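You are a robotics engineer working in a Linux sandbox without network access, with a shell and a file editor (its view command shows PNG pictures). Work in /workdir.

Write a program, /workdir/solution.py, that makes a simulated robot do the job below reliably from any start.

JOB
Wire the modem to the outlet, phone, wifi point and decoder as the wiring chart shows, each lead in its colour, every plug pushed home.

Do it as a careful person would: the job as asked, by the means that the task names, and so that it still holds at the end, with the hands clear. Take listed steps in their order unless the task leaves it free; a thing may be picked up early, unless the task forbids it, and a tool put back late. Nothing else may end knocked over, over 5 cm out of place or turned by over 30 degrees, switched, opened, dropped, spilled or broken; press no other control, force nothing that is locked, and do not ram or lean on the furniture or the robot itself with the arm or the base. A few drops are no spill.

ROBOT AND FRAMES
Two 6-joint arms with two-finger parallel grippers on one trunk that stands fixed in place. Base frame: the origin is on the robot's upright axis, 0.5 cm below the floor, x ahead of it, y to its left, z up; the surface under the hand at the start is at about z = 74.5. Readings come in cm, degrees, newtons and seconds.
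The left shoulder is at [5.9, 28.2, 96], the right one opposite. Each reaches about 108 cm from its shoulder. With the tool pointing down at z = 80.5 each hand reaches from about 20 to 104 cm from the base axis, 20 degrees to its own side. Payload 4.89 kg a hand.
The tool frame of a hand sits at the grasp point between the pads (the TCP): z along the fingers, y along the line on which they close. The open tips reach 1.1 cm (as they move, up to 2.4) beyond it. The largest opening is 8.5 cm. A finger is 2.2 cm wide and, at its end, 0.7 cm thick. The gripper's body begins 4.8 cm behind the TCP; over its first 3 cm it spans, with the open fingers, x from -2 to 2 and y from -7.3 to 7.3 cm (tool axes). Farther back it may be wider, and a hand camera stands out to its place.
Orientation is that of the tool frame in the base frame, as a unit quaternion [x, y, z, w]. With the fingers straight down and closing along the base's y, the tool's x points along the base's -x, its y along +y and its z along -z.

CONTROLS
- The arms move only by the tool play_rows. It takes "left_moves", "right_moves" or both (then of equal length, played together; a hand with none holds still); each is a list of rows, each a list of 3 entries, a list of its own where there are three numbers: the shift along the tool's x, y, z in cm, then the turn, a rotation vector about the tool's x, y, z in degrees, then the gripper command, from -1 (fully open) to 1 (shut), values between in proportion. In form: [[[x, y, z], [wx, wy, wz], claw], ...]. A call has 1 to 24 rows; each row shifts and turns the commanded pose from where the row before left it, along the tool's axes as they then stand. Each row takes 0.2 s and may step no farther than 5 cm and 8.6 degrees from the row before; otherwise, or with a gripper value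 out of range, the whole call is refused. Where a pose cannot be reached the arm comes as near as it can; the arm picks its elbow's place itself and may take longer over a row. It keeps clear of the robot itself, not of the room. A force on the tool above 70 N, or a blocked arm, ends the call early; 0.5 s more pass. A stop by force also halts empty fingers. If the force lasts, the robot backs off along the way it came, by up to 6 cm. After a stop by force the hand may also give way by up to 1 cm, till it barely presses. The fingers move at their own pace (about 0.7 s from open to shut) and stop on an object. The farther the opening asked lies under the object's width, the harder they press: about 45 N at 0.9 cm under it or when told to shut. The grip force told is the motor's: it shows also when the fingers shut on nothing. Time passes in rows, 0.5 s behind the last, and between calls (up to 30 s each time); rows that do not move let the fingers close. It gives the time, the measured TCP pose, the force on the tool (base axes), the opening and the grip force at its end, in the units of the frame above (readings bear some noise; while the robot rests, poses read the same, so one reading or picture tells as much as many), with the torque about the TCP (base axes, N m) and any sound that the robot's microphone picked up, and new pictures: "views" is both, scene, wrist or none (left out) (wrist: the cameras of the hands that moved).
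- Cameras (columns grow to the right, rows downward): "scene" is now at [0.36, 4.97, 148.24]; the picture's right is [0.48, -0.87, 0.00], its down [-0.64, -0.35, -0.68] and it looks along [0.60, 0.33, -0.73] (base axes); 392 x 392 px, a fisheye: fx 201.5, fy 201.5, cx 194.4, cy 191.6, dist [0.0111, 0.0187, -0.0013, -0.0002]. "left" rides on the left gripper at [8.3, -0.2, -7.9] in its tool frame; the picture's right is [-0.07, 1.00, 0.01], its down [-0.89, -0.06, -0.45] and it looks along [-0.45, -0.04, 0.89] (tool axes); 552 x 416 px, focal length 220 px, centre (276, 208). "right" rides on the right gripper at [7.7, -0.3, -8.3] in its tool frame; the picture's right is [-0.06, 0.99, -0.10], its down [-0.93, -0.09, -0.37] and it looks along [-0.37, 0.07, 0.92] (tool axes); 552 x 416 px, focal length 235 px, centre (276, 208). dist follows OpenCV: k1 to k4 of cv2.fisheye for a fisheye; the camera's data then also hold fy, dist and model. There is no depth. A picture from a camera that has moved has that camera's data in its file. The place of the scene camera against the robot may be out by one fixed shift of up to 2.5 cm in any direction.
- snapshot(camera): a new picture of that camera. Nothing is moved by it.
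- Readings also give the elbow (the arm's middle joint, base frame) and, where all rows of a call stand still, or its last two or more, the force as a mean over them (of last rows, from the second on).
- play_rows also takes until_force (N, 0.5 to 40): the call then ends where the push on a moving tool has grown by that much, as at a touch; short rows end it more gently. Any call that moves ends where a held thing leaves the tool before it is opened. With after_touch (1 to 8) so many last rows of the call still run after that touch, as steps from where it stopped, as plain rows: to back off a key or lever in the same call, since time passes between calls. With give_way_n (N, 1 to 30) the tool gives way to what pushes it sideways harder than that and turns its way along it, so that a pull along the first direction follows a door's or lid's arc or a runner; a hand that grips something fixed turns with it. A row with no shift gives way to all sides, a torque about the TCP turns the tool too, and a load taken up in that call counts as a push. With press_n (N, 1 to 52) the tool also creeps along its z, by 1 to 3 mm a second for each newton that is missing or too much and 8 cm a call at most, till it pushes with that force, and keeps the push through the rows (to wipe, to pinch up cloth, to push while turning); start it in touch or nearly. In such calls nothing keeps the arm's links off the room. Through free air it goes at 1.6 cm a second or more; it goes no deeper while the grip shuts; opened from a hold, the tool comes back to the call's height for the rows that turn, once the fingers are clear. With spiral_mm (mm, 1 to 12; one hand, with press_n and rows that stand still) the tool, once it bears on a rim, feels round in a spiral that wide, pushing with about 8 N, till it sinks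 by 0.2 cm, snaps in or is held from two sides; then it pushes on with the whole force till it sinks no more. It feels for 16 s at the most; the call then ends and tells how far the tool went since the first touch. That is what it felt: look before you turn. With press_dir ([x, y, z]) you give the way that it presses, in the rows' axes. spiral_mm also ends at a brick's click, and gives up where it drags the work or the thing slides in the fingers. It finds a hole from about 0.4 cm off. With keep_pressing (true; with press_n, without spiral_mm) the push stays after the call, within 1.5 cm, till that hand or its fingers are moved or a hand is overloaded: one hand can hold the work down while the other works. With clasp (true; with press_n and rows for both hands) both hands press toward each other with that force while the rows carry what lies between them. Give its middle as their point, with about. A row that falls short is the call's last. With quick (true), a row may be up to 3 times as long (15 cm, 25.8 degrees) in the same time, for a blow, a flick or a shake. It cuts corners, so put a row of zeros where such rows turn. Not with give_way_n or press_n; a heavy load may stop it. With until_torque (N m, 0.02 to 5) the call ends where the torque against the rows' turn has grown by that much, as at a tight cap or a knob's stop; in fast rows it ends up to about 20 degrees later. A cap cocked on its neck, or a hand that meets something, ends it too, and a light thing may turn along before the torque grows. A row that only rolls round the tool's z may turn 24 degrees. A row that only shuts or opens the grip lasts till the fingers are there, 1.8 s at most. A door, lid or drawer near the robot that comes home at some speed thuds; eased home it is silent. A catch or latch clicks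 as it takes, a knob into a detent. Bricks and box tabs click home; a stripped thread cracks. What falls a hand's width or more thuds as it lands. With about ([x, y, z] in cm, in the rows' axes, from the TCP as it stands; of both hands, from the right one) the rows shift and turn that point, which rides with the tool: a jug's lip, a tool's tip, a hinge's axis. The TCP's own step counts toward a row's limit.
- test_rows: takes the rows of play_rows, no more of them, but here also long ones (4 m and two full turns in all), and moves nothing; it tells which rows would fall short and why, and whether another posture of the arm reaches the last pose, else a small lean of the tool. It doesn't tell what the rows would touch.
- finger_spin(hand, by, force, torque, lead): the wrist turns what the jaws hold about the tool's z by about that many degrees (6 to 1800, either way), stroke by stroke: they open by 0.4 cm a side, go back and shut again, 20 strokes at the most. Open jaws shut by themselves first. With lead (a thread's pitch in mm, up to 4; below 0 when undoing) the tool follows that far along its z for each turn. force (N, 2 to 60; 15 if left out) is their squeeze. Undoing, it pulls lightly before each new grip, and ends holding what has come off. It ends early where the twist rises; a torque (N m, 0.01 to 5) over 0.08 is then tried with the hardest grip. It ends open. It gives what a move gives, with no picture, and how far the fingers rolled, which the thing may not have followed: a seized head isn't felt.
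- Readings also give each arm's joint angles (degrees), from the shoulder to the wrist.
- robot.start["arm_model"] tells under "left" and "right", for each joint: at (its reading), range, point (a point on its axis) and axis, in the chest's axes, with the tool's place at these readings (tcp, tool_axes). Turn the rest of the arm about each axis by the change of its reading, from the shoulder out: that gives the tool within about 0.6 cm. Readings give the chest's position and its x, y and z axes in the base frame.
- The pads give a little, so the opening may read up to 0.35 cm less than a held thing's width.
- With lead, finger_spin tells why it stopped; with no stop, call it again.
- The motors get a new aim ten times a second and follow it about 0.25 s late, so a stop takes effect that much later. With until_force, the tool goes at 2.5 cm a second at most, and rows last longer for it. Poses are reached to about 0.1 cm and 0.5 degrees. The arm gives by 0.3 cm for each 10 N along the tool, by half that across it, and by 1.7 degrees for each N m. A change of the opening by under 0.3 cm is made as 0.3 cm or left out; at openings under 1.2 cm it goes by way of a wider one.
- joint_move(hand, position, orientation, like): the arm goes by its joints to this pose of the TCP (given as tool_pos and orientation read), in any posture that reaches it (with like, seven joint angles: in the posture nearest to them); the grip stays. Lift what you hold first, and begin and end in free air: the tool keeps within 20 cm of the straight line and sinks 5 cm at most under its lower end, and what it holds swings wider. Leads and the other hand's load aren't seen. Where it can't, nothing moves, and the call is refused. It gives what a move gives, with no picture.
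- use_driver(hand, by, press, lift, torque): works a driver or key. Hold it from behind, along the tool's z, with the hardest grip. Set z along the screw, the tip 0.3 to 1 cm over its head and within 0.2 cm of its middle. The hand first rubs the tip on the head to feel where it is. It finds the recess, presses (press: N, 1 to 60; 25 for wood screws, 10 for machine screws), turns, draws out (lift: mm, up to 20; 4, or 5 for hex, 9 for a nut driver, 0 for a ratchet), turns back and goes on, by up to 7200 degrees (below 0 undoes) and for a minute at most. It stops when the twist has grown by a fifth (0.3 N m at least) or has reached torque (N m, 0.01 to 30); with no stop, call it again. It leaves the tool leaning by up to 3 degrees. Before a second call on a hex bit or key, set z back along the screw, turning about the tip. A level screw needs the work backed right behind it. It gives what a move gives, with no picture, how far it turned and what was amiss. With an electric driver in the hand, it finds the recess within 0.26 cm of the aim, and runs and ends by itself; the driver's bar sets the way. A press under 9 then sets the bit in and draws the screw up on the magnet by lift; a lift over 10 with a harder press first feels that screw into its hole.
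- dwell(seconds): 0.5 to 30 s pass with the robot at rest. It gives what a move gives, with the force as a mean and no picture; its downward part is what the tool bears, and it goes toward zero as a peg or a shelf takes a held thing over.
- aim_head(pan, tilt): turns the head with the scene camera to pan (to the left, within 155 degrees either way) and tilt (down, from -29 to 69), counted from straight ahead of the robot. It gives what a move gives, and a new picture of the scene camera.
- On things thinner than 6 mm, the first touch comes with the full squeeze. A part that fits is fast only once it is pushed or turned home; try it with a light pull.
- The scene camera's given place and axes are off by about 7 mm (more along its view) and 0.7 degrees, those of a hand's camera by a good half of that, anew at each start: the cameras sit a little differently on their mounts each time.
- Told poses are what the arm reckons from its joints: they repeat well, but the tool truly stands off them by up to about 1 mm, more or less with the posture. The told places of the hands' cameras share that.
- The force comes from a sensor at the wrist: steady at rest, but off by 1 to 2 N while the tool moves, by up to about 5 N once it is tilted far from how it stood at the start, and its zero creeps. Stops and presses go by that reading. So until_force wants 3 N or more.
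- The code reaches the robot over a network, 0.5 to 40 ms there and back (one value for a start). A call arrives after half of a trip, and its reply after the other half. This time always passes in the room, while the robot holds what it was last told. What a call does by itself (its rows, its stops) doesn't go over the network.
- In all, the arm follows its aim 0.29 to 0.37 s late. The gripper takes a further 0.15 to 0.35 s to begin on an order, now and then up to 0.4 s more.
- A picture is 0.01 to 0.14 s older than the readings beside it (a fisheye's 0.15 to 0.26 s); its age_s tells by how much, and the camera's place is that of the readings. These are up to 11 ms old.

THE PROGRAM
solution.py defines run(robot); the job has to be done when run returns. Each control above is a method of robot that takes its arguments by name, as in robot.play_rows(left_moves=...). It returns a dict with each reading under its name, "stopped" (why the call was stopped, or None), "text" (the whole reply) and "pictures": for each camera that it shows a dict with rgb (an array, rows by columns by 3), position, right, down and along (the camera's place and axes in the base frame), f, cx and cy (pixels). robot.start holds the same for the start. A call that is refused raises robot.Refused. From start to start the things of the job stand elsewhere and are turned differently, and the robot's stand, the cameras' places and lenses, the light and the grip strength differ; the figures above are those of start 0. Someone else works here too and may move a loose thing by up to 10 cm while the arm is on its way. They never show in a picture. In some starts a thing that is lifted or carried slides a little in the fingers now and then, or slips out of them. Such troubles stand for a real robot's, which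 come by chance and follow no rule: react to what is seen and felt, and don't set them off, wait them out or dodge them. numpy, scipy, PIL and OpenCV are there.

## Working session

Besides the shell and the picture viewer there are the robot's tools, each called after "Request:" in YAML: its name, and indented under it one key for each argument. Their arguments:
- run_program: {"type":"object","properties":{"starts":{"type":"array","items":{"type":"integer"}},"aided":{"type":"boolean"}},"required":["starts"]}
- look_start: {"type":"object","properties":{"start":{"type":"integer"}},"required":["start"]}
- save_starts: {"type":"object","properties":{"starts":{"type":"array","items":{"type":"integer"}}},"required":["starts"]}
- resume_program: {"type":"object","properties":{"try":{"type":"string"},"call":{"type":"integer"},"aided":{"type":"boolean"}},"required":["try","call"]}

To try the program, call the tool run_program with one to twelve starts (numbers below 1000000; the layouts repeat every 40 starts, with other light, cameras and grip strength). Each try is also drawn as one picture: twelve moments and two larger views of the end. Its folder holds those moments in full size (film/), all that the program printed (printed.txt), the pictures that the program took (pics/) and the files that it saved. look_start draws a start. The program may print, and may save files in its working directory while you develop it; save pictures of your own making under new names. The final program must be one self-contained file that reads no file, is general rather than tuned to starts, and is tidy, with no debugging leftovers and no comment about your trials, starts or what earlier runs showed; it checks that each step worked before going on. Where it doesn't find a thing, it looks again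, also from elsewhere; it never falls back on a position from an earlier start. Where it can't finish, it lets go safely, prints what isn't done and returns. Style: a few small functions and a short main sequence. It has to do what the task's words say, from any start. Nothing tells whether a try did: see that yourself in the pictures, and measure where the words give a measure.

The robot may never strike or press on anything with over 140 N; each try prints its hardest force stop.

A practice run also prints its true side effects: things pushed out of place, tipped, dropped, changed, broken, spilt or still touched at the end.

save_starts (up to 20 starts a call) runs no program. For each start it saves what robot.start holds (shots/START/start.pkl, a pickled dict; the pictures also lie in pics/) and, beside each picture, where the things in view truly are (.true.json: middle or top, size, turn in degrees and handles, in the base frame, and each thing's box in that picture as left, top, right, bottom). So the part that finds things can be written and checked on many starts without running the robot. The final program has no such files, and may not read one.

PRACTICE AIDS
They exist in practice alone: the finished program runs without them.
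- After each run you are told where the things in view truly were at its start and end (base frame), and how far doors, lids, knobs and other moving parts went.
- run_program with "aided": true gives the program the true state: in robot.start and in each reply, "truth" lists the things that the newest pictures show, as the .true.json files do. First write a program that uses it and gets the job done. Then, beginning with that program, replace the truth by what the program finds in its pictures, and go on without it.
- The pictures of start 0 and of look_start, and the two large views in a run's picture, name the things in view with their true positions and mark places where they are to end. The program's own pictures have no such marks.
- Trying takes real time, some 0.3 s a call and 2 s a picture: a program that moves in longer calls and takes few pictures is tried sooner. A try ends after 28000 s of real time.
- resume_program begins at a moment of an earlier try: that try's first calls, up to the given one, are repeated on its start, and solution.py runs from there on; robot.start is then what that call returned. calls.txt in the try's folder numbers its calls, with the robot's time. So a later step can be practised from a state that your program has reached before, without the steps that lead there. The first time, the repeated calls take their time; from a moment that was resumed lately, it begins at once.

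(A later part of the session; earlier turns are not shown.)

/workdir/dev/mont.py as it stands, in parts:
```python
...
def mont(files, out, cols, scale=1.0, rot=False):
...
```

View /workdir/v/a.png

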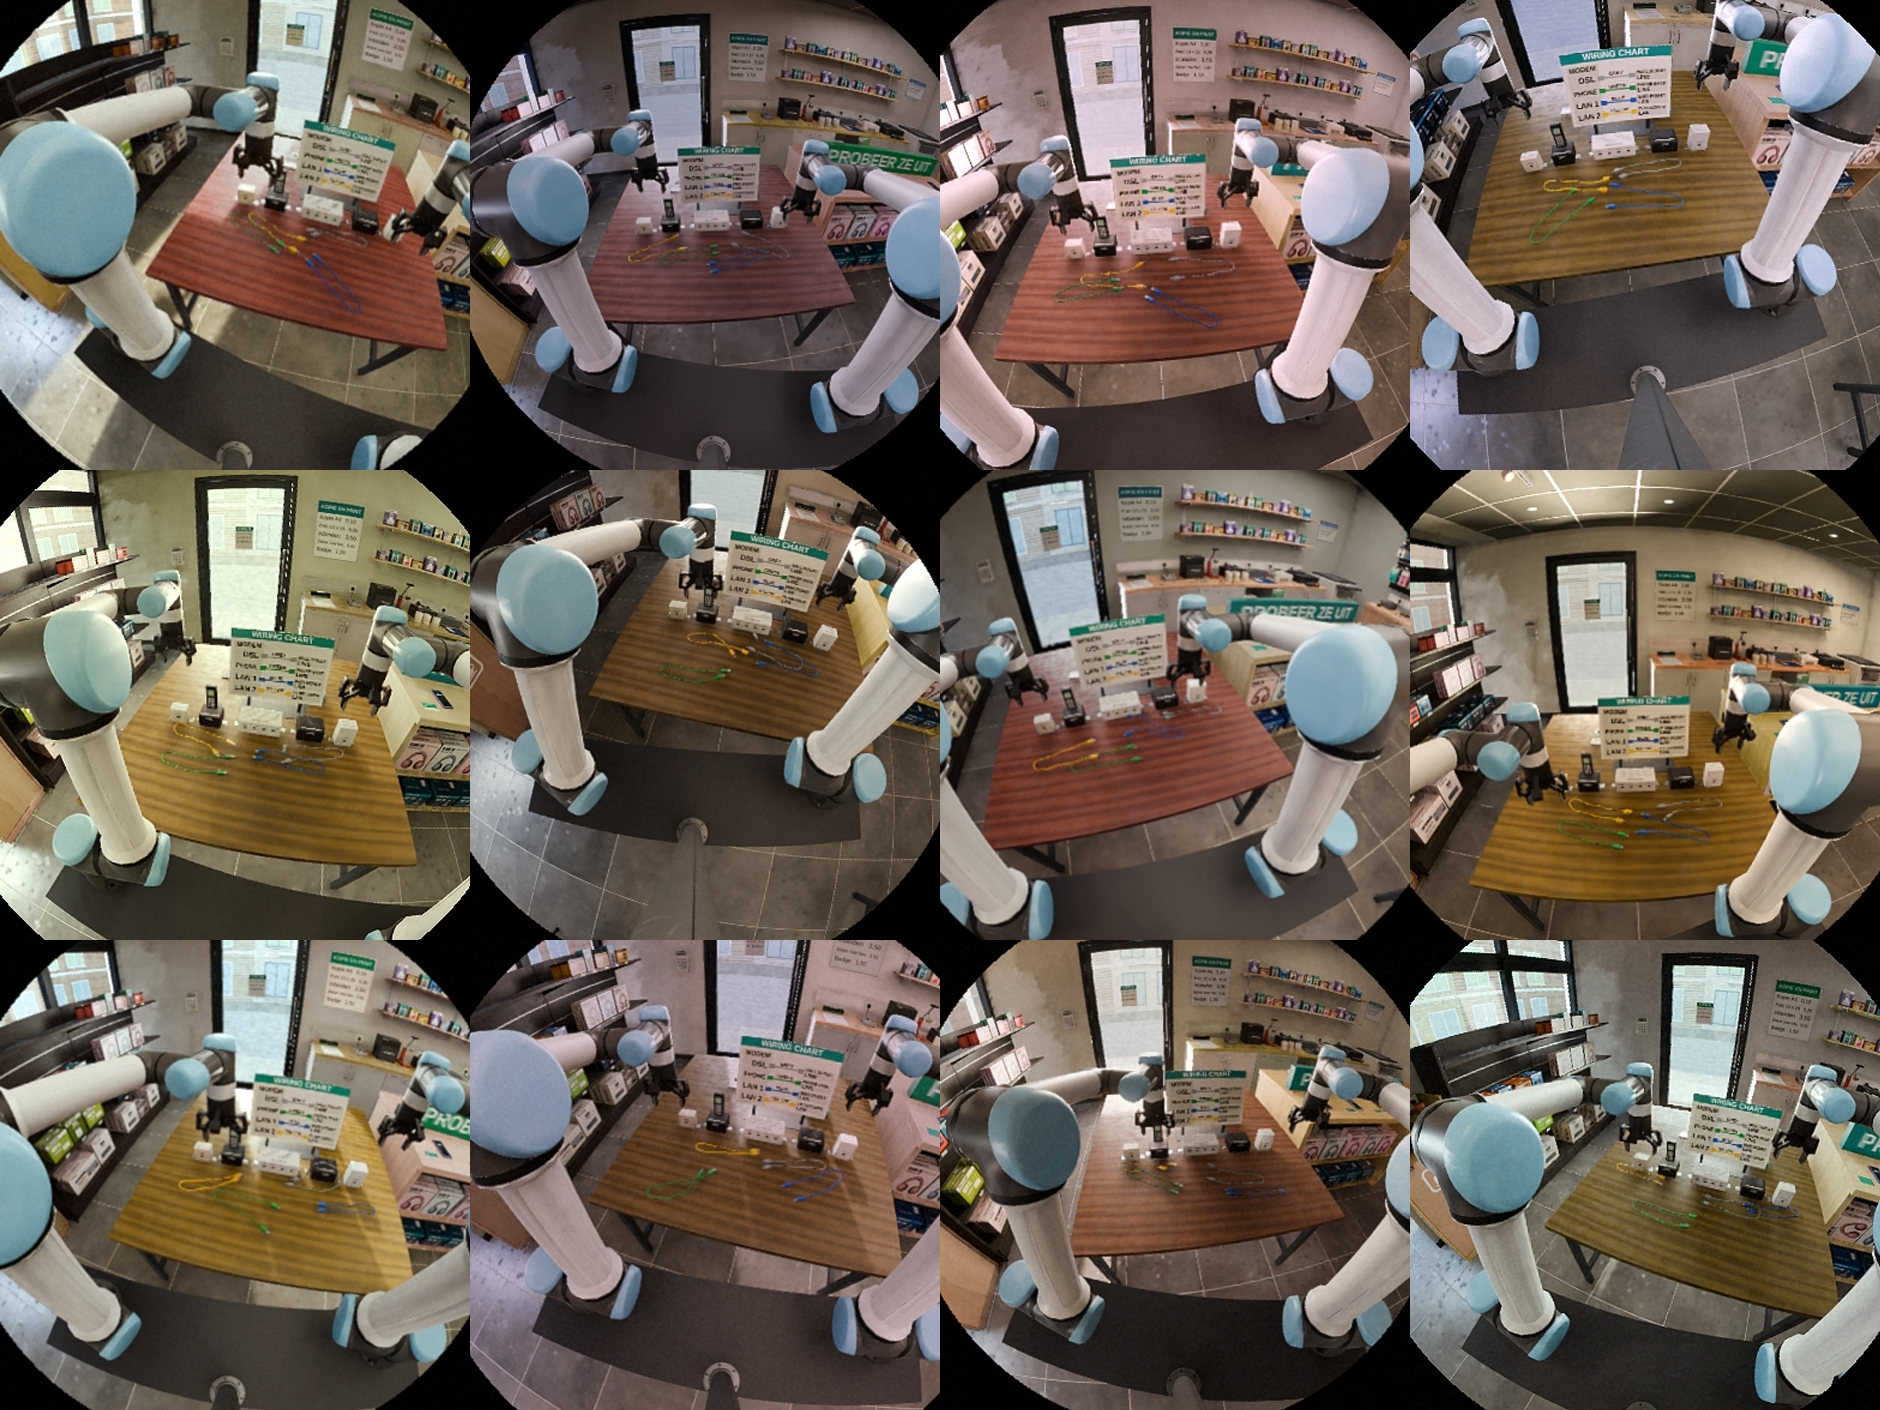

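View /workdir/v/b.png

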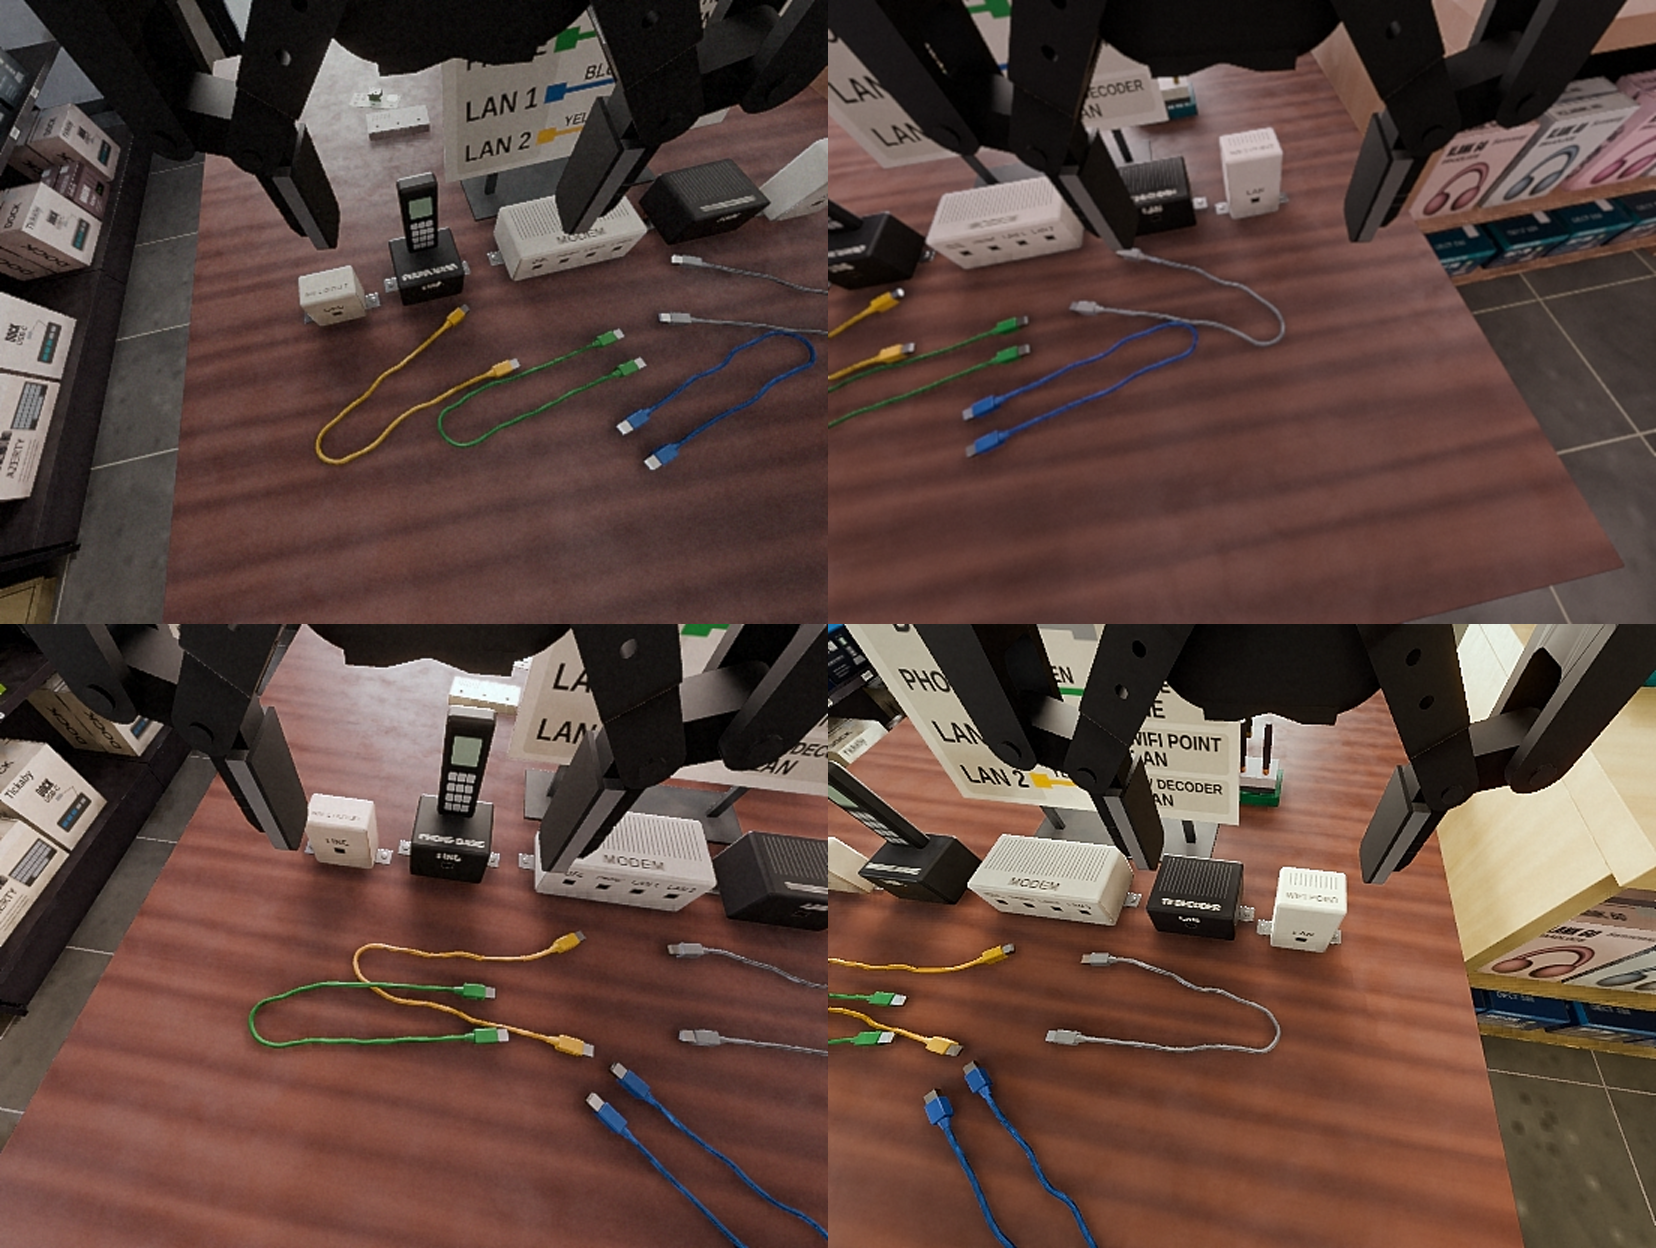

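```bash
cd /workdir; cat > dev/cam.py <<'E'
import numpy as np, cv2, pickle, json
def project(pic, P):
    d=np.asarray(P,float)-np.asarray(pic['position'])
    x=d@np.asarray(pic['right']); y=d@np.asarray(pic['down']); z=d@np.asarray(pic['along'])
    if pic.get('model')=='fisheye':
        r=np.hypot(x,y)+1e-12; th=np.arctan2(r,z); k=pic['dist']
        td=th*(1+k[0]*th**2+k[1]*th**4+k[2]*th**6+k[3]*th**8)
        return np.stack([pic['cx']+pic['f']*td*x/r,pic['cy']+pic['fy']*td*y/r],-1)
    z=np.where(z>1e-3,z,1e-3)
    return np.stack([pic['cx']+pic['f']*x/z,pic['cy']+pic['f']*y/z],-1)
def warp(pic,o,u,v,w,h):
    a,b=np.meshgrid(np.arange(w),np.arange(h))
    P=np.asarray(o)+a[...,None]*np.asarray(u)+b[...,None]*np.asarray(v)
    m=project(pic,P).astype(np.float32)
    return cv2.remap(pic['rgb'],m[...,0],m[...,1],cv2.INTER_CUBIC)
def load(s): return pickle.load(open(f'/workdir/shots/{s}/start.pkl','rb'))
def truth(s):
    out={}
    for c in ('scene','left','right'):
        for t in json.load(open(f'/workdir/shots/{s}/pics/000_{c}.true.json'))['things']:
            out[(t['name'],tuple(t.get('centre',t.get('top',[]))))]=t
    return list(out.values())
def loadpic(path):
    p=json.load(open(path[:-4]+'.json'))
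    for k in ('position','right','down','along','dist'):
        if k in p: p[k]=np.array(p[k],float)
    p['rgb']=cv2.imread(path)[...,::-1].copy()
    return p
E
cat > dev/t1.py <<'E'
from cam import *; from mont import mont
ims=[]
for s in range(40):
    d=load(s); p=d['pictures']['scene']
    im=warp(p,[95,50,125],[0,-.25,0],[0,0,-.25],400,260)[...,::-1].copy()
    cv2.putText(im,str(s),(5,20),0,.7,(0,255,255),2)
    ims.append(im)
    T=truth(s)
    print(s,d['left_tool_pos'],d['right_tool_pos'],[d['pictures'][c]['f'] for c in ('scene','left','right')],[d['pictures'][c]['rgb'].shape for c in ('scene','left','right')],[d['pictures'][c].get('model') for c in ('scene','left','right')],set(t['name'] for t in T if 'plug' not in t['name'] and 'lead' not in t['name']))
    print('    ',' | '.join(f"{t['name'][:4]} {t['centre']} {t['yaw']:.0f} {t['tilt']}" for t in T if 'plug' in t['name']), set(tuple(t['size']) for t in T if 'plug' in t['name']))
mont(ims[:20],'../v/a.png',4); mont(ims[20:],'../v/b.png',4)
E
cd dev; python3 t1.py
```

```text
0 [55.37, 28.07, 108.53] [52.91, -18.44, 107.77] [201.5, 219.9, 235.2] [(392, 392, 3), (416, 552, 3), (416, 552, 3)] ['fisheye', None, None] set()
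     grey [77.8, 9.4, 75.3] 22 85 | grey [76.4, 7.3, 75.2] 46 91 | gree [60.1, 19.9, 75.2] 162 90 | gree [64.3, 18.6, 75.2] 161 90 | blue [60.8, 5.1, 75.2] -28 90 | blue [64.8, 3.1, 75.2] -26 90 | yell [63.9, 12.9, 75.2] 168 90 | yell [71.0, 11.6, 75.2] -173 90 {(1.5, 1.4, 4.8)}
1 [66.48, 33.59, 107.69] [63.78, -21.73, 101.21] [181.8, 208.0, 201.4] [(392, 392, 3), (416, 552, 3), (416, 552, 3)] ['fisheye', None, None] set()
     grey [74.3, 0.7, 73.8] -7 90 | grey [83.3, -4.0, 73.8] -16 90 | gree [67.8, 9.2, 73.8] -159 90 | gree [71.9, 10.8, 73.8] -159 90 | blue [57.4, 8.2, 73.8] 27 90 | blue [61.3, 10.2, 73.8] 27 90 | yell [68.3, 25.3, 73.8] -160 90 | yell [76.3, 30.9, 73.8] -140 90 {(1.4, 1.3, 4.7)}
2 [62.97, 18.8, 104.01] [67.1, -35.77, 104.9] [199.2, 222.8, 202.3] [(392, 392, 3), (416, 552, 3), (416, 552, 3)] ['fisheye', None, None] set()
     grey [62.8, -13.4, 74.8] 0 90 | grey [73.3, -14.4, 74.8] 4 90 | gree [60.8, 10.4, 74.8] -172 90 | gree [65.6, 11.7, 74.8] -180 89 | blue [54.1, -1.8, 74.8] -42 90 | blue [57.4, -4.7, 74.8] -40 90 | yell [60.6, 1.3, 74.8] 169 90 | yell [73.0, 0.4, 74.8] -149 90 {(1.5, 1.4, 4.8)}
3 [68.47, 26.28, 105.32] [68.82, -38.4, 106.74] [199.0, 240.8, 215.9] [(392, 392, 3), (416, 552, 3), (416, 552, 3)] ['fisheye', None, None] set()
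     grey [63.3, -5.4, 74.5] 13 90 | grey [66.9, -3.6, 74.5] 21 90 | gree [54.1, 8.0, 74.5] -150 90 | gree [60.6, 14.2, 74.5] -143 90 | blue [49.8, 1.0, 74.5] -7 90 | blue [59.6, -1.9, 74.5] -28 90 | yell [58.2, 2.4, 74.7] 173 83 | yell [63.5, 0.9, 74.5] -168 90 {(1.4, 1.3, 4.6)}
4 [65.71, 44.28, 109.86] [61.01, -15.27, 107.35] [202.3, 221.3, 216.9] [(392, 392, 3), (416, 552, 3), (416, 552, 3)] ['fisheye', None, None] set()
     grey [62.5, 1.3, 75.5] 28 87 | grey [69.0, 3.4, 75.5] 85 91 | gree [50.4, 24.0, 75.5] -166 90 | gree [58.3, 23.4, 75.5] -158 90 | blue [61.1, 12.5, 75.5] 3 90 | blue [64.8, 12.3, 75.5] 20 90 | yell [58.8, 29.1, 75.5] 141 90 | yell [65.7, 25.2, 75.5] 161 90 {(1.4, 1.3, 4.7)}
5 [64.59, 3.23, 99.61] [67.17, -44.85, 100.87] [179.0, 233.4, 243.6] [(392, 392, 3), (416, 552, 3), (416, 552, 3)] ['fisheye', None, None] set()
     grey [64.1, -19.6, 73.9] -18 92 | grey [72.7, -22.0, 74.0] -68 96 | gree [47.8, -6.1, 73.8] -157 90 | gree [51.1, -8.2, 73.8] -174 90 | blue [56.5, -23.4, 73.8] 4 90 | blue [69.0, -28.4, 73.9] -29 88 | yell [61.9, -16.9, 73.9] 151 85 | yell [60.9, -11.2, 73.8] 120 90 {(1.4, 1.3, 4.7)}
6 [69.04, 30.53, 99.83] [63.0, -23.67, 101.08] [197.9, 207.7, 247.3] [(392, 392, 3), (416, 552, 3), (416, 552, 3)] ['fisheye', None, None] set()
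     grey [75.3, -19.5, 74.2] 7 90 | grey [78.0, -19.1, 74.2] -3 90 | gree [55.8, -3.0, 74.2] 175 90 | gree [62.4, -1.5, 74.2] -179 90 | blue [69.5, -1.0, 74.2] 26 90 | blue [79.8, -2.9, 74.2] 3 90 | yell [60.6, 13.6, 74.2] -173 87 | yell [68.7, 14.9, 74.2] -175 90 {(1.4, 1.3, 4.6)}
7 [55.16, 9.89, 102.39] [56.21, -51.46, 107.02] [200.2, 198.5, 228.8] [(392, 392, 3), (416, 552, 3), (416, 552, 3)] ['fisheye', None, None] set()
     grey [60.4, -32.3, 74.6] 25 90 | grey [66.6, -31.6, 74.6] -6 90 | gree [52.6, -9.1, 74.6] 153 90 | gree [57.3, -12.3, 74.6] 145 90 | blue [56.5, -19.3, 74.6] -11 90 | blue [63.7, -23.8, 74.6] -39 90 | yell [64.3, -13.0, 74.6] 146 90 | yell [67.9, -17.5, 74.6] 150 90 {(1.4, 1.3, 4.7)}
8 [54.92, 11.25, 106.69] [58.0, -42.62, 110.33] [188.1, 235.3, 198.0] [(392, 392, 3), (416, 552, 3), (416, 552, 3)] ['fisheye', None, None] set()
     grey [68.8, -15.4, 73.9] -1 90 | grey [72.4, -18.1, 73.9] 17 90 | gree [45.2, -5.5, 73.9] 141 90 | gree [56.4, -9.1, 73.9] 154 90 | blue [56.7, -28.6, 73.9] 7 90 | blue [59.8, -28.9, 73.9] 1 90 | yell [68.3, 8.4, 73.9] -149 90 | yell [70.8, 7.6, 73.9] -159 90 {(1.5, 1.4, 4.8)}
9 [63.46, 30.21, 101.98] [69.15, -33.25, 105.22] [193.0, 228.7, 236.9] [(392, 392, 3), (416, 552, 3), (416, 552, 3)] ['fisheye', None, None] set()
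     grey [64.5, -6.1, 74.6] 29 90 | grey [67.6, -5.9, 74.6] 11 90 | gree [56.5, 19.6, 74.6] -105 90 | gree [58.0, 15.5, 74.7] -127 85 | blue [57.1, -14.2, 74.6] 28 90 | yell [71.1, -0.9, 74.6] -171 90 | yell [72.8, -0.5, 74.6] -164 90 {(1.4, 1.3, 4.6)}
10 [66.26, 19.27, 101.61] [64.55, -34.63, 109.44] [178.7, 205.2, 223.2] [(392, 392, 3), (416, 552, 3), (416, 552, 3)] ['fisheye', None, None] set()
     grey [68.9, -4.9, 75.3] -13 90 | grey [78.0, -4.8, 75.3] -22 90 | gree [59.6, 11.7, 75.3] 163 90 | gree [63.7, 10.3, 75.3] 163 90 | blue [61.5, -14.2, 75.3] 0 90 | blue [63.3, -13.0, 75.3] 4 90 | yell [73.5, 18.5, 75.5] 174 90 | yell [76.1, 14.8, 75.3] -173 90 {(1.5, 1.4, 4.8)}
11 [63.54, 19.03, 104.94] [64.44, -31.23, 110.79] [187.2, 226.8, 222.5] [(392, 392, 3), (416, 552, 3), (416, 552, 3)] ['fisheye', None, None] set()
     grey [71.6, -8.5, 75.3] -7 90 | grey [76.0, -9.0, 75.3] -7 90 | gree [57.1, -0.5, 75.3] -170 89 | gree [63.0, -3.0, 75.3] -172 90 | blue [71.4, -29.5, 75.3] -9 90 | blue [74.7, -27.8, 75.3] 0 90 | yell [79.5, 15.1, 75.3] 161 90 | yell [84.3, 13.8, 75.3] 170 90 {(1.4, 1.3, 4.6)}
12 [63.31, 47.56, 103.55] [47.19, -4.2, 110.74] [185.3, 213.4, 212.4] [(392, 392, 3), (416, 552, 3), (416, 552, 3)] ['fisheye', None, None] set()
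     grey [74.2, 4.1, 75.5] 45 84 | grey [75.3, -1.1, 75.4] 74 90 | gree [56.2, 26.5, 75.4] -147 90 | gree [57.8, 29.6, 75.4] -163 90 | blue [57.9, 11.4, 75.4] 22 90 | blue [65.8, 15.2, 75.4] 12 90 | yell [64.2, 28.9, 75.4] -137 90 | yell [73.4, 38.0, 75.4] -130 90 {(1.5, 1.4, 4.9)}
13 [53.27, 17.43, 107.72] [67.92, -30.03, 105.34] [192.0, 201.3, 225.2] [(392, 392, 3), (416, 552, 3), (416, 552, 3)] ['fisheye', None, None] set()
     grey [69.2, -17.0, 73.7] -36 88 | grey [73.7, -21.5, 73.7] -31 90 | gree [59.1, 11.0, 73.7] -165 90 | gree [62.5, 13.3, 73.7] 179 90 | blue [54.4, -4.7, 73.7] 31 90 | blue [59.1, -3.1, 73.7] 20 90 | yell [63.0, -6.3, 73.7] 143 90 | yell [67.4, -11.6, 73.7] 138 90 {(1.4, 1.3, 4.6)}
14 [55.01, 10.79, 101.08] [50.77, -38.43, 100.45] [189.7, 204.2, 245.5] [(392, 392, 3), (416, 552, 3), (416, 552, 3)] ['fisheye', None, None] set()
     grey [71.9, -25.2, 74.5] -7 90 | grey [81.4, -24.4, 74.5] -18 90 | gree [69.5, -10.4, 74.5] -167 90 | gree [74.3, -11.5, 74.5] -172 90 | blue [59.2, -26.7, 74.5] -2 90 | blue [63.1, -25.3, 74.5] 20 90 | yell [72.8, 0.7, 74.5] -178 90 | yell [77.2, 0.9, 74.5] -178 90 {(1.4, 1.3, 4.6)}
15 [60.47, 20.94, 108.11] [60.0, -28.5, 108.65] [186.2, 221.3, 237.1] [(392, 392, 3), (416, 552, 3), (416, 552, 3)] ['fisheye', None, None] set()
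     grey [76.6, -10.4, 75.4] 41 90 | grey [85.0, -4.3, 75.4] 22 90 | gree [59.9, -0.5, 75.5] 163 88 | gree [64.2, -2.0, 75.4] 157 91 | blue [68.7, -10.0, 75.4] 9 90 | blue [74.0, -8.9, 75.4] 3 90 | yell [72.3, 0.5, 75.5] -145 86 | yell [76.3, 3.4, 75.4] -136 90 {(1.5, 1.4, 4.7)}
16 [56.11, 38.41, 107.28] [60.55, -15.84, 110.28] [196.7, 250.9, 245.1] [(392, 392, 3), (416, 552, 3), (416, 552, 3)] ['fisheye', None, None] set()
     grey [67.2, 2.4, 75.3] -30 90 | grey [70.0, 1.0, 75.3] -27 90 | gree [47.9, 22.5, 75.3] 155 90 | gree [57.9, 20.7, 75.3] -161 90 | blue [55.8, 1.3, 75.3] 15 88 | blue [60.0, 2.4, 75.4] 16 87 | yell [60.4, 11.8, 75.3] 177 90 | yell [63.7, 12.2, 75.3] -166 87 {(1.4, 1.3, 4.6)}
17 [53.26, 32.59, 102.82] [55.25, -9.21, 107.91] [194.2, 200.2, 197.6] [(392, 392, 3), (416, 552, 3), (416, 552, 3)] ['fisheye', None, None] set()
     grey [63.3, 2.9, 73.9] 20 90 | grey [70.9, 5.5, 73.9] 10 90 | gree [58.2, 11.0, 73.9] -174 90 | gree [64.7, 11.4, 73.9] -134 90 | blue [56.7, -2.0, 73.9] 11 90 | blue [61.0, -1.2, 73.9] 11 90 | yell [59.9, 17.3, 73.9] -173 89 | yell [64.7, 18.2, 73.9] -162 90 {(1.5, 1.4, 4.8)}
18 [53.34, 35.49, 102.22] [55.71, -6.05, 106.56] [183.1, 221.8, 203.2] [(392, 392, 3), (416, 552, 3), (416, 552, 3)] ['fisheye', None, None] set()
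     grey [72.4, 18.1, 74.5] 43 90 | grey [75.6, 21.1, 74.5] 43 90 | gree [49.5, 31.6, 74.5] -157 90 | gree [57.0, 36.2, 74.5] -135 90 | blue [70.7, 4.4, 74.6] 3 87 | blue [68.5, 3.1, 74.5] 17 90 | yell [59.9, 26.4, 74.5] 146 90 | yell [67.5, 23.7, 74.5] 157 90 {(1.5, 1.4, 4.8)}
19 [55.61, 6.54, 105.36] [57.64, -50.43, 105.16] [173.8, 223.1, 218.3] [(392, 392, 3), (416, 552, 3), (416, 552, 3)] ['fisheye', None, None] set()
     grey [67.3, -33.5, 74.7] 31 90 | grey [73.6, -33.3, 74.7] 1 90 | gree [76.0, -22.4, 74.7] 170 90 | gree [78.3, -24.0, 74.7] 156 90 | blue [63.1, -14.3, 74.7] -16 90 | blue [67.1, -15.6, 74.7] -24 90 | yell [72.8, -17.6, 74.8] 175 85 | yell [86.4, -12.9, 74.7] -136 90 {(1.5, 1.4, 4.8)}
20 [66.02, 20.66, 103.13] [62.79, -35.3, 101.77] [181.2, 241.6, 239.2] [(392, 392, 3), (416, 552, 3), (416, 552, 3)] ['fisheye', None, None] set()
     grey [65.0, -13.6, 74.3] -61 88 | grey [70.1, -28.8, 74.3] -77 90 | gree [67.9, -7.6, 74.3] 172 90 | gree [65.8, -9.3, 74.4] 159 86 | blue [55.0, -5.1, 74.3] 8 90 | blue [59.1, -4.5, 74.3] 11 90 | yell [63.6, -1.9, 74.3] -156 91 | yell [69.5, 0.7, 74.3] -165 90 {(1.5, 1.4, 4.8)}
21 [61.85, 47.16, 102.42] [55.48, -8.11, 110.64] [174.3, 243.0, 204.4] [(392, 392, 3), (416, 552, 3), (416, 552, 3)] ['fisheye', None, None] set()
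     grey [72.7, 13.4, 74.4] -30 90 | grey [74.7, 13.9, 74.4] -21 90 | gree [51.9, 24.1, 74.4] -162 90 | gree [58.6, 26.5, 74.4] -143 90 | blue [62.8, 3.5, 74.4] 48 90 | blue [65.8, 6.7, 74.4] 48 90 | yell [63.1, 31.6, 74.4] -153 90 | yell [69.7, 35.1, 74.4] -141 90 {(1.5, 1.4, 4.8)}
22 [52.75, 18.94, 111.19] [52.21, -20.44, 107.37] [177.4, 225.3, 229.1] [(392, 392, 3), (416, 552, 3), (416, 552, 3)] ['fisheye', None, None] set()
     grey [61.3, -4.3, 75.5] 29 90 | grey [87.6, -8.7, 75.5] -50 90 | gree [54.9, 13.4, 75.5] 178 90 | gree [60.1, 14.4, 75.5] 172 90 | blue [62.5, 6.4, 75.5] -22 86 | blue [59.9, 4.7, 75.5] -9 90 | yell [78.4, 3.1, 75.5] -146 90 | yell [81.9, 5.1, 75.5] -151 90 {(1.4, 1.3, 4.6)}
23 [47.43, 37.38, 102.88] [55.94, -2.18, 103.38] [176.0, 209.8, 247.7] [(392, 392, 3), (416, 552, 3), (416, 552, 3)] ['fisheye', None, None] set()
     grey [63.9, 25.7, 75.2] 68 90 | grey [62.5, 28.8, 75.5] 3 78 | gree [56.1, 31.5, 75.2] 180 90 | gree [60.3, 31.7, 75.2] -177 89 | blue [64.7, 16.0, 75.2] 46 90 | blue [67.8, 19.1, 75.2] 46 90 | yell [76.0, 30.0, 75.2] -137 90 | yell [79.2, 33.1, 75.2] -134 90 {(1.4, 1.3, 4.7)}
24 [54.88, 11.34, 105.16] [62.43, -39.23, 105.82] [198.7, 250.4, 224.8] [(392, 392, 3), (416, 552, 3), (416, 552, 3)] ['fisheye', None, None] set()
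     grey [69.6, -21.4, 74.0] 34 90 | grey [77.1, -20.4, 74.0] 44 90 | gree [55.0, 2.3, 74.0] 122 90 | gree [59.9, -2.0, 74.0] 146 88 | blue [55.6, -25.8, 74.0] -21 90 | blue [62.9, -28.6, 74.0] -25 90 | yell [66.9, -14.4, 74.0] -178 90 | yell [69.1, -15.3, 74.0] 175 90 {(1.4, 1.3, 4.7)}
25 [50.28, 24.82, 109.82] [60.1, -27.06, 106.63] [192.3, 216.5, 202.9] [(392, 392, 3), (416, 552, 3), (416, 552, 3)] ['fisheye', None, None] set()
     grey [81.2, -17.9, 74.3] -49 84 | grey [78.0, -16.0, 74.2] -13 90 | gree [60.8, -1.5, 74.2] 166 90 | gree [73.6, -2.2, 74.2] -173 90 | blue [62.8, -15.6, 74.2] 39 90 | blue [66.6, -13.1, 74.2] 40 90 | yell [74.6, 13.4, 74.2] -175 90 | yell [79.8, 17.7, 74.2] 176 90 {(1.5, 1.4, 4.8)}
26 [62.71, 16.06, 106.83] [54.18, -27.32, 108.43] [186.5, 213.0, 213.7] [(392, 392, 3), (416, 552, 3), (416, 552, 3)] ['fisheye', None, None] set()
     grey [72.9, -16.0, 75.4] 19 90 | grey [77.3, -15.3, 75.4] 14 90 | gree [53.3, 0.2, 75.4] -145 90 | gree [61.7, 6.9, 75.4] -140 90 | blue [63.4, -13.7, 75.4] -39 90 | blue [69.0, -22.2, 75.4] -46 90 | yell [63.7, 9.2, 75.4] 158 90 | yell [69.5, 5.3, 75.4] 161 90 {(1.4, 1.3, 4.7)}
27 [54.16, 14.3, 109.26] [54.1, -30.71, 105.74] [191.1, 215.9, 236.2] [(392, 392, 3), (416, 552, 3), (416, 552, 3)] ['fisheye', None, None] set()
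     grey [76.7, -16.0, 75.5] -14 90 | grey [83.5, -21.6, 75.5] -17 90 | gree [62.1, -12.8, 75.5] 175 90 | gree [66.1, -12.0, 75.5] 173 90 | blue [60.9, -21.0, 75.7] -8 97 | blue [62.6, -25.3, 75.5] -17 90 | yell [75.3, -10.6, 75.5] 178 90 | yell [78.0, -10.5, 75.5] 159 90 {(1.4, 1.3, 4.6)}
28 [55.85, 5.28, 103.35] [57.99, -38.8, 108.37] [182.8, 237.2, 205.4] [(392, 392, 3), (416, 552, 3), (416, 552, 3)] ['fisheye', None, None] set()
     grey [66.7, -21.3, 75.2] 23 81 | grey [67.1, -28.1, 75.0] 23 90 | gree [52.6, -9.4, 75.0] 174 90 | gree [62.3, -11.8, 75.0] -172 90 | blue [51.1, -15.3, 75.0] 7 90 | blue [56.0, -13.5, 75.0] 3 90 | yell [64.8, -1.6, 75.0] 134 90 | yell [70.6, -7.0, 75.0] 142 90 {(1.4, 1.3, 4.6)}
29 [60.16, 19.43, 104.43] [55.13, -38.08, 100.41] [195.0, 220.9, 215.3] [(392, 392, 3), (416, 552, 3), (416, 552, 3)] ['fisheye', None, None] set()
     grey [65.8, -6.2, 74.2] -12 90 | grey [76.5, -8.1, 74.2] -27 90 | gree [59.6, -0.6, 74.2] 160 90 | gree [63.7, -2.3, 74.2] 159 90 | blue [52.9, -5.0, 74.2] -31 90 | blue [57.8, -8.3, 74.2] -34 90 | yell [73.5, -0.5, 74.3] -159 89 | yell [78.1, 3.6, 74.2] -167 90 {(1.4, 1.4, 4.7)}
30 [54.54, 12.98, 107.41] [51.25, -41.1, 108.29] [190.3, 215.0, 238.8] [(392, 392, 3), (416, 552, 3), (416, 552, 3)] ['fisheye', None, None] set()
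     grey [65.2, -15.0, 75.6] -12 90 | grey [72.2, -18.9, 75.6] -16 90 | gree [44.5, -4.7, 75.6] 173 90 | gree [54.8, -5.3, 75.6] 172 90 | blue [54.6, -9.9, 75.6] -18 90 | blue [59.2, -7.9, 75.6] -4 90 | yell [65.6, 1.1, 75.6] 161 90 | yell [69.2, 2.0, 75.6] 149 90 {(1.4, 1.3, 4.5)}
31 [61.56, 18.72, 103.39] [54.91, -31.17, 103.13] [180.5, 203.6, 242.7] [(392, 392, 3), (416, 552, 3), (416, 552, 3)] ['fisheye', None, None] set()
     grey [68.5, -10.9, 75.3] 36 90 | grey [75.1, -6.4, 75.3] 29 90 | gree [57.1, -9.9, 75.3] 172 90 | gree [60.4, -11.8, 75.3] 175 90 | blue [55.8, -16.3, 75.3] 37 90 | blue [66.5, -12.8, 75.3] 32 90 | yell [75.6, 8.8, 75.3] -171 90 | yell [81.0, 7.1, 75.3] -163 90 {(1.4, 1.3, 4.6)}
32 [51.76, 21.46, 106.4] [54.69, -23.6, 109.56] [176.4, 224.9, 216.8] [(392, 392, 3), (416, 552, 3), (416, 552, 3)] ['fisheye', None, None] set()
     grey [72.6, 2.1, 75.2] -13 90 | grey [79.2, 2.1, 75.2] -29 90 | gree [55.7, 12.1, 75.2] 161 90 | gree [60.9, 11.3, 75.2] 153 90 | blue [54.9, 5.6, 75.2] -33 90 | blue [62.6, -5.7, 75.2] -47 90 | yell [65.8, -1.5, 75.2] 143 90 | yell [69.6, -2.1, 75.2] 167 90 {(1.5, 1.4, 4.8)}
33 [60.99, 21.58, 102.49] [60.44, -21.67, 105.23] [195.4, 220.6, 213.0] [(392, 392, 3), (416, 552, 3), (416, 552, 3)] ['fisheye', None, None] set()
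     grey [81.2, 3.3, 74.5] -32 90 | grey [82.9, 2.9, 74.4] -19 90 | gree [59.7, 7.1, 74.4] -147 90 | gree [65.8, 16.1, 74.4] -126 90 | blue [70.0, -0.8, 74.4] -40 90 | blue [73.7, -4.6, 74.4] -32 90 | yell [77.5, 12.8, 74.4] 162 90 | yell [82.2, 12.5, 74.4] 158 90 {(1.5, 1.4, 4.8)}
34 [51.63, 34.77, 110.17] [55.56, -7.59, 101.59] [176.4, 239.4, 243.4] [(392, 392, 3), (416, 552, 3), (416, 552, 3)] ['fisheye', None, None] set()
     grey [66.1, 15.6, 73.9] 14 90 | grey [73.1, 14.0, 73.9] 2 90 | gree [53.7, 16.7, 73.9] 175 90 | gree [58.1, 16.1, 73.9] 173 90 | blue [60.4, -3.8, 73.9] 37 90 | blue [63.3, -3.0, 74.0] 33 87 | yell [65.6, 30.7, 73.9] -129 90 | yell [64.1, 29.3, 74.1] -157 86 {(1.4, 1.3, 4.6)}
35 [61.42, 17.19, 106.7] [53.54, -36.83, 107.54] [194.4, 226.6, 209.8] [(392, 392, 3), (416, 552, 3), (416, 552, 3)] ['fisheye', None, None] set()
     grey [69.0, -13.7, 75.5] 30 90 | grey [73.6, -12.1, 75.5] 29 90 | gree [56.2, -0.2, 75.5] 142 90 | gree [69.0, -7.9, 75.5] -179 90 | blue [56.3, -14.7, 75.5] -65 90 | blue [57.8, -11.3, 75.6] -55 85 | yell [78.7, -6.6, 75.5] -163 90 | yell [83.3, -5.0, 75.5] -163 90 {(1.4, 1.3, 4.7)}
36 [50.9, 32.19, 103.03] [68.71, -22.94, 102.7] [194.3, 231.4, 220.2] [(392, 392, 3), (416, 552, 3), (416, 552, 3)] ['fisheye', None, None] set()
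     grey [75.6, -6.3, 74.4] -24 90 | grey [82.3, -14.1, 74.5] -20 88 | gree [69.9, 1.2, 74.4] -140 90 | gree [78.7, 11.1, 74.4] -112 90 | blue [64.6, -3.3, 74.4] 27 90 | blue [67.1, -2.8, 74.4] 39 90 | yell [69.4, 17.8, 74.4] -166 90 | yell [59.0, 20.7, 74.5] 107 89 {(1.5, 1.4, 4.8)}
37 [63.58, 17.23, 104.9] [68.37, -42.9, 107.18] [187.4, 231.1, 210.2] [(392, 392, 3), (416, 552, 3), (416, 552, 3)] ['fisheye', None, None] set()
     grey [71.0, -16.4, 74.3] -8 96 | grey [75.3, -17.0, 74.2] -8 90 | gree [59.9, -5.0, 74.2] -142 90 | gree [63.4, -2.3, 74.2] -140 90 | blue [63.4, -22.7, 74.2] 2 90 | blue [67.6, -25.5, 74.2] 12 89 | yell [73.2, 1.0, 74.2] 170 90 | yell [79.4, 3.3, 74.2] 161 90 {(1.5, 1.4, 4.8)}
38 [54.24, 14.01, 104.66] [51.87, -38.36, 103.49] [193.3, 217.6, 222.5] [(392, 392, 3), (416, 552, 3), (416, 552, 3)] ['fisheye', None, None] set()
     grey [67.7, -27.9, 74.6] -37 90 | grey [71.6, -32.8, 74.6] -28 90 | gree [55.8, -11.4, 74.6] 163 90 | gree [64.6, -10.1, 74.6] 171 90 | blue [65.8, -20.9, 74.6] -26 90 | blue [68.6, -19.7, 74.6] -20 91 | yell [72.3, -3.8, 74.6] -174 90 | yell [78.7, 0.8, 74.6] -176 90 {(1.5, 1.4, 4.9)}
39 [65.85, 26.54, 109.53] [60.96, -36.13, 105.57] [188.9, 248.3, 207.8] [(392, 392, 3), (416, 552, 3), (416, 552, 3)] ['fisheye', None, None] set()
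     grey [74.9, -12.6, 74.2] 26 90 | grey [81.4, -11.5, 74.2] 23 90 | gree [56.3, -1.8, 74.2] -163 90 | gree [61.2, -3.0, 74.2] -175 90 | blue [68.2, -5.9, 74.2] -40 90 | blue [71.7, -8.5, 74.2] -39 90 | yell [74.7, 0.1, 74.2] 145 90 | yell [78.2, -2.5, 74.2] 146 90 {(1.5, 1.4, 4.9)}
```

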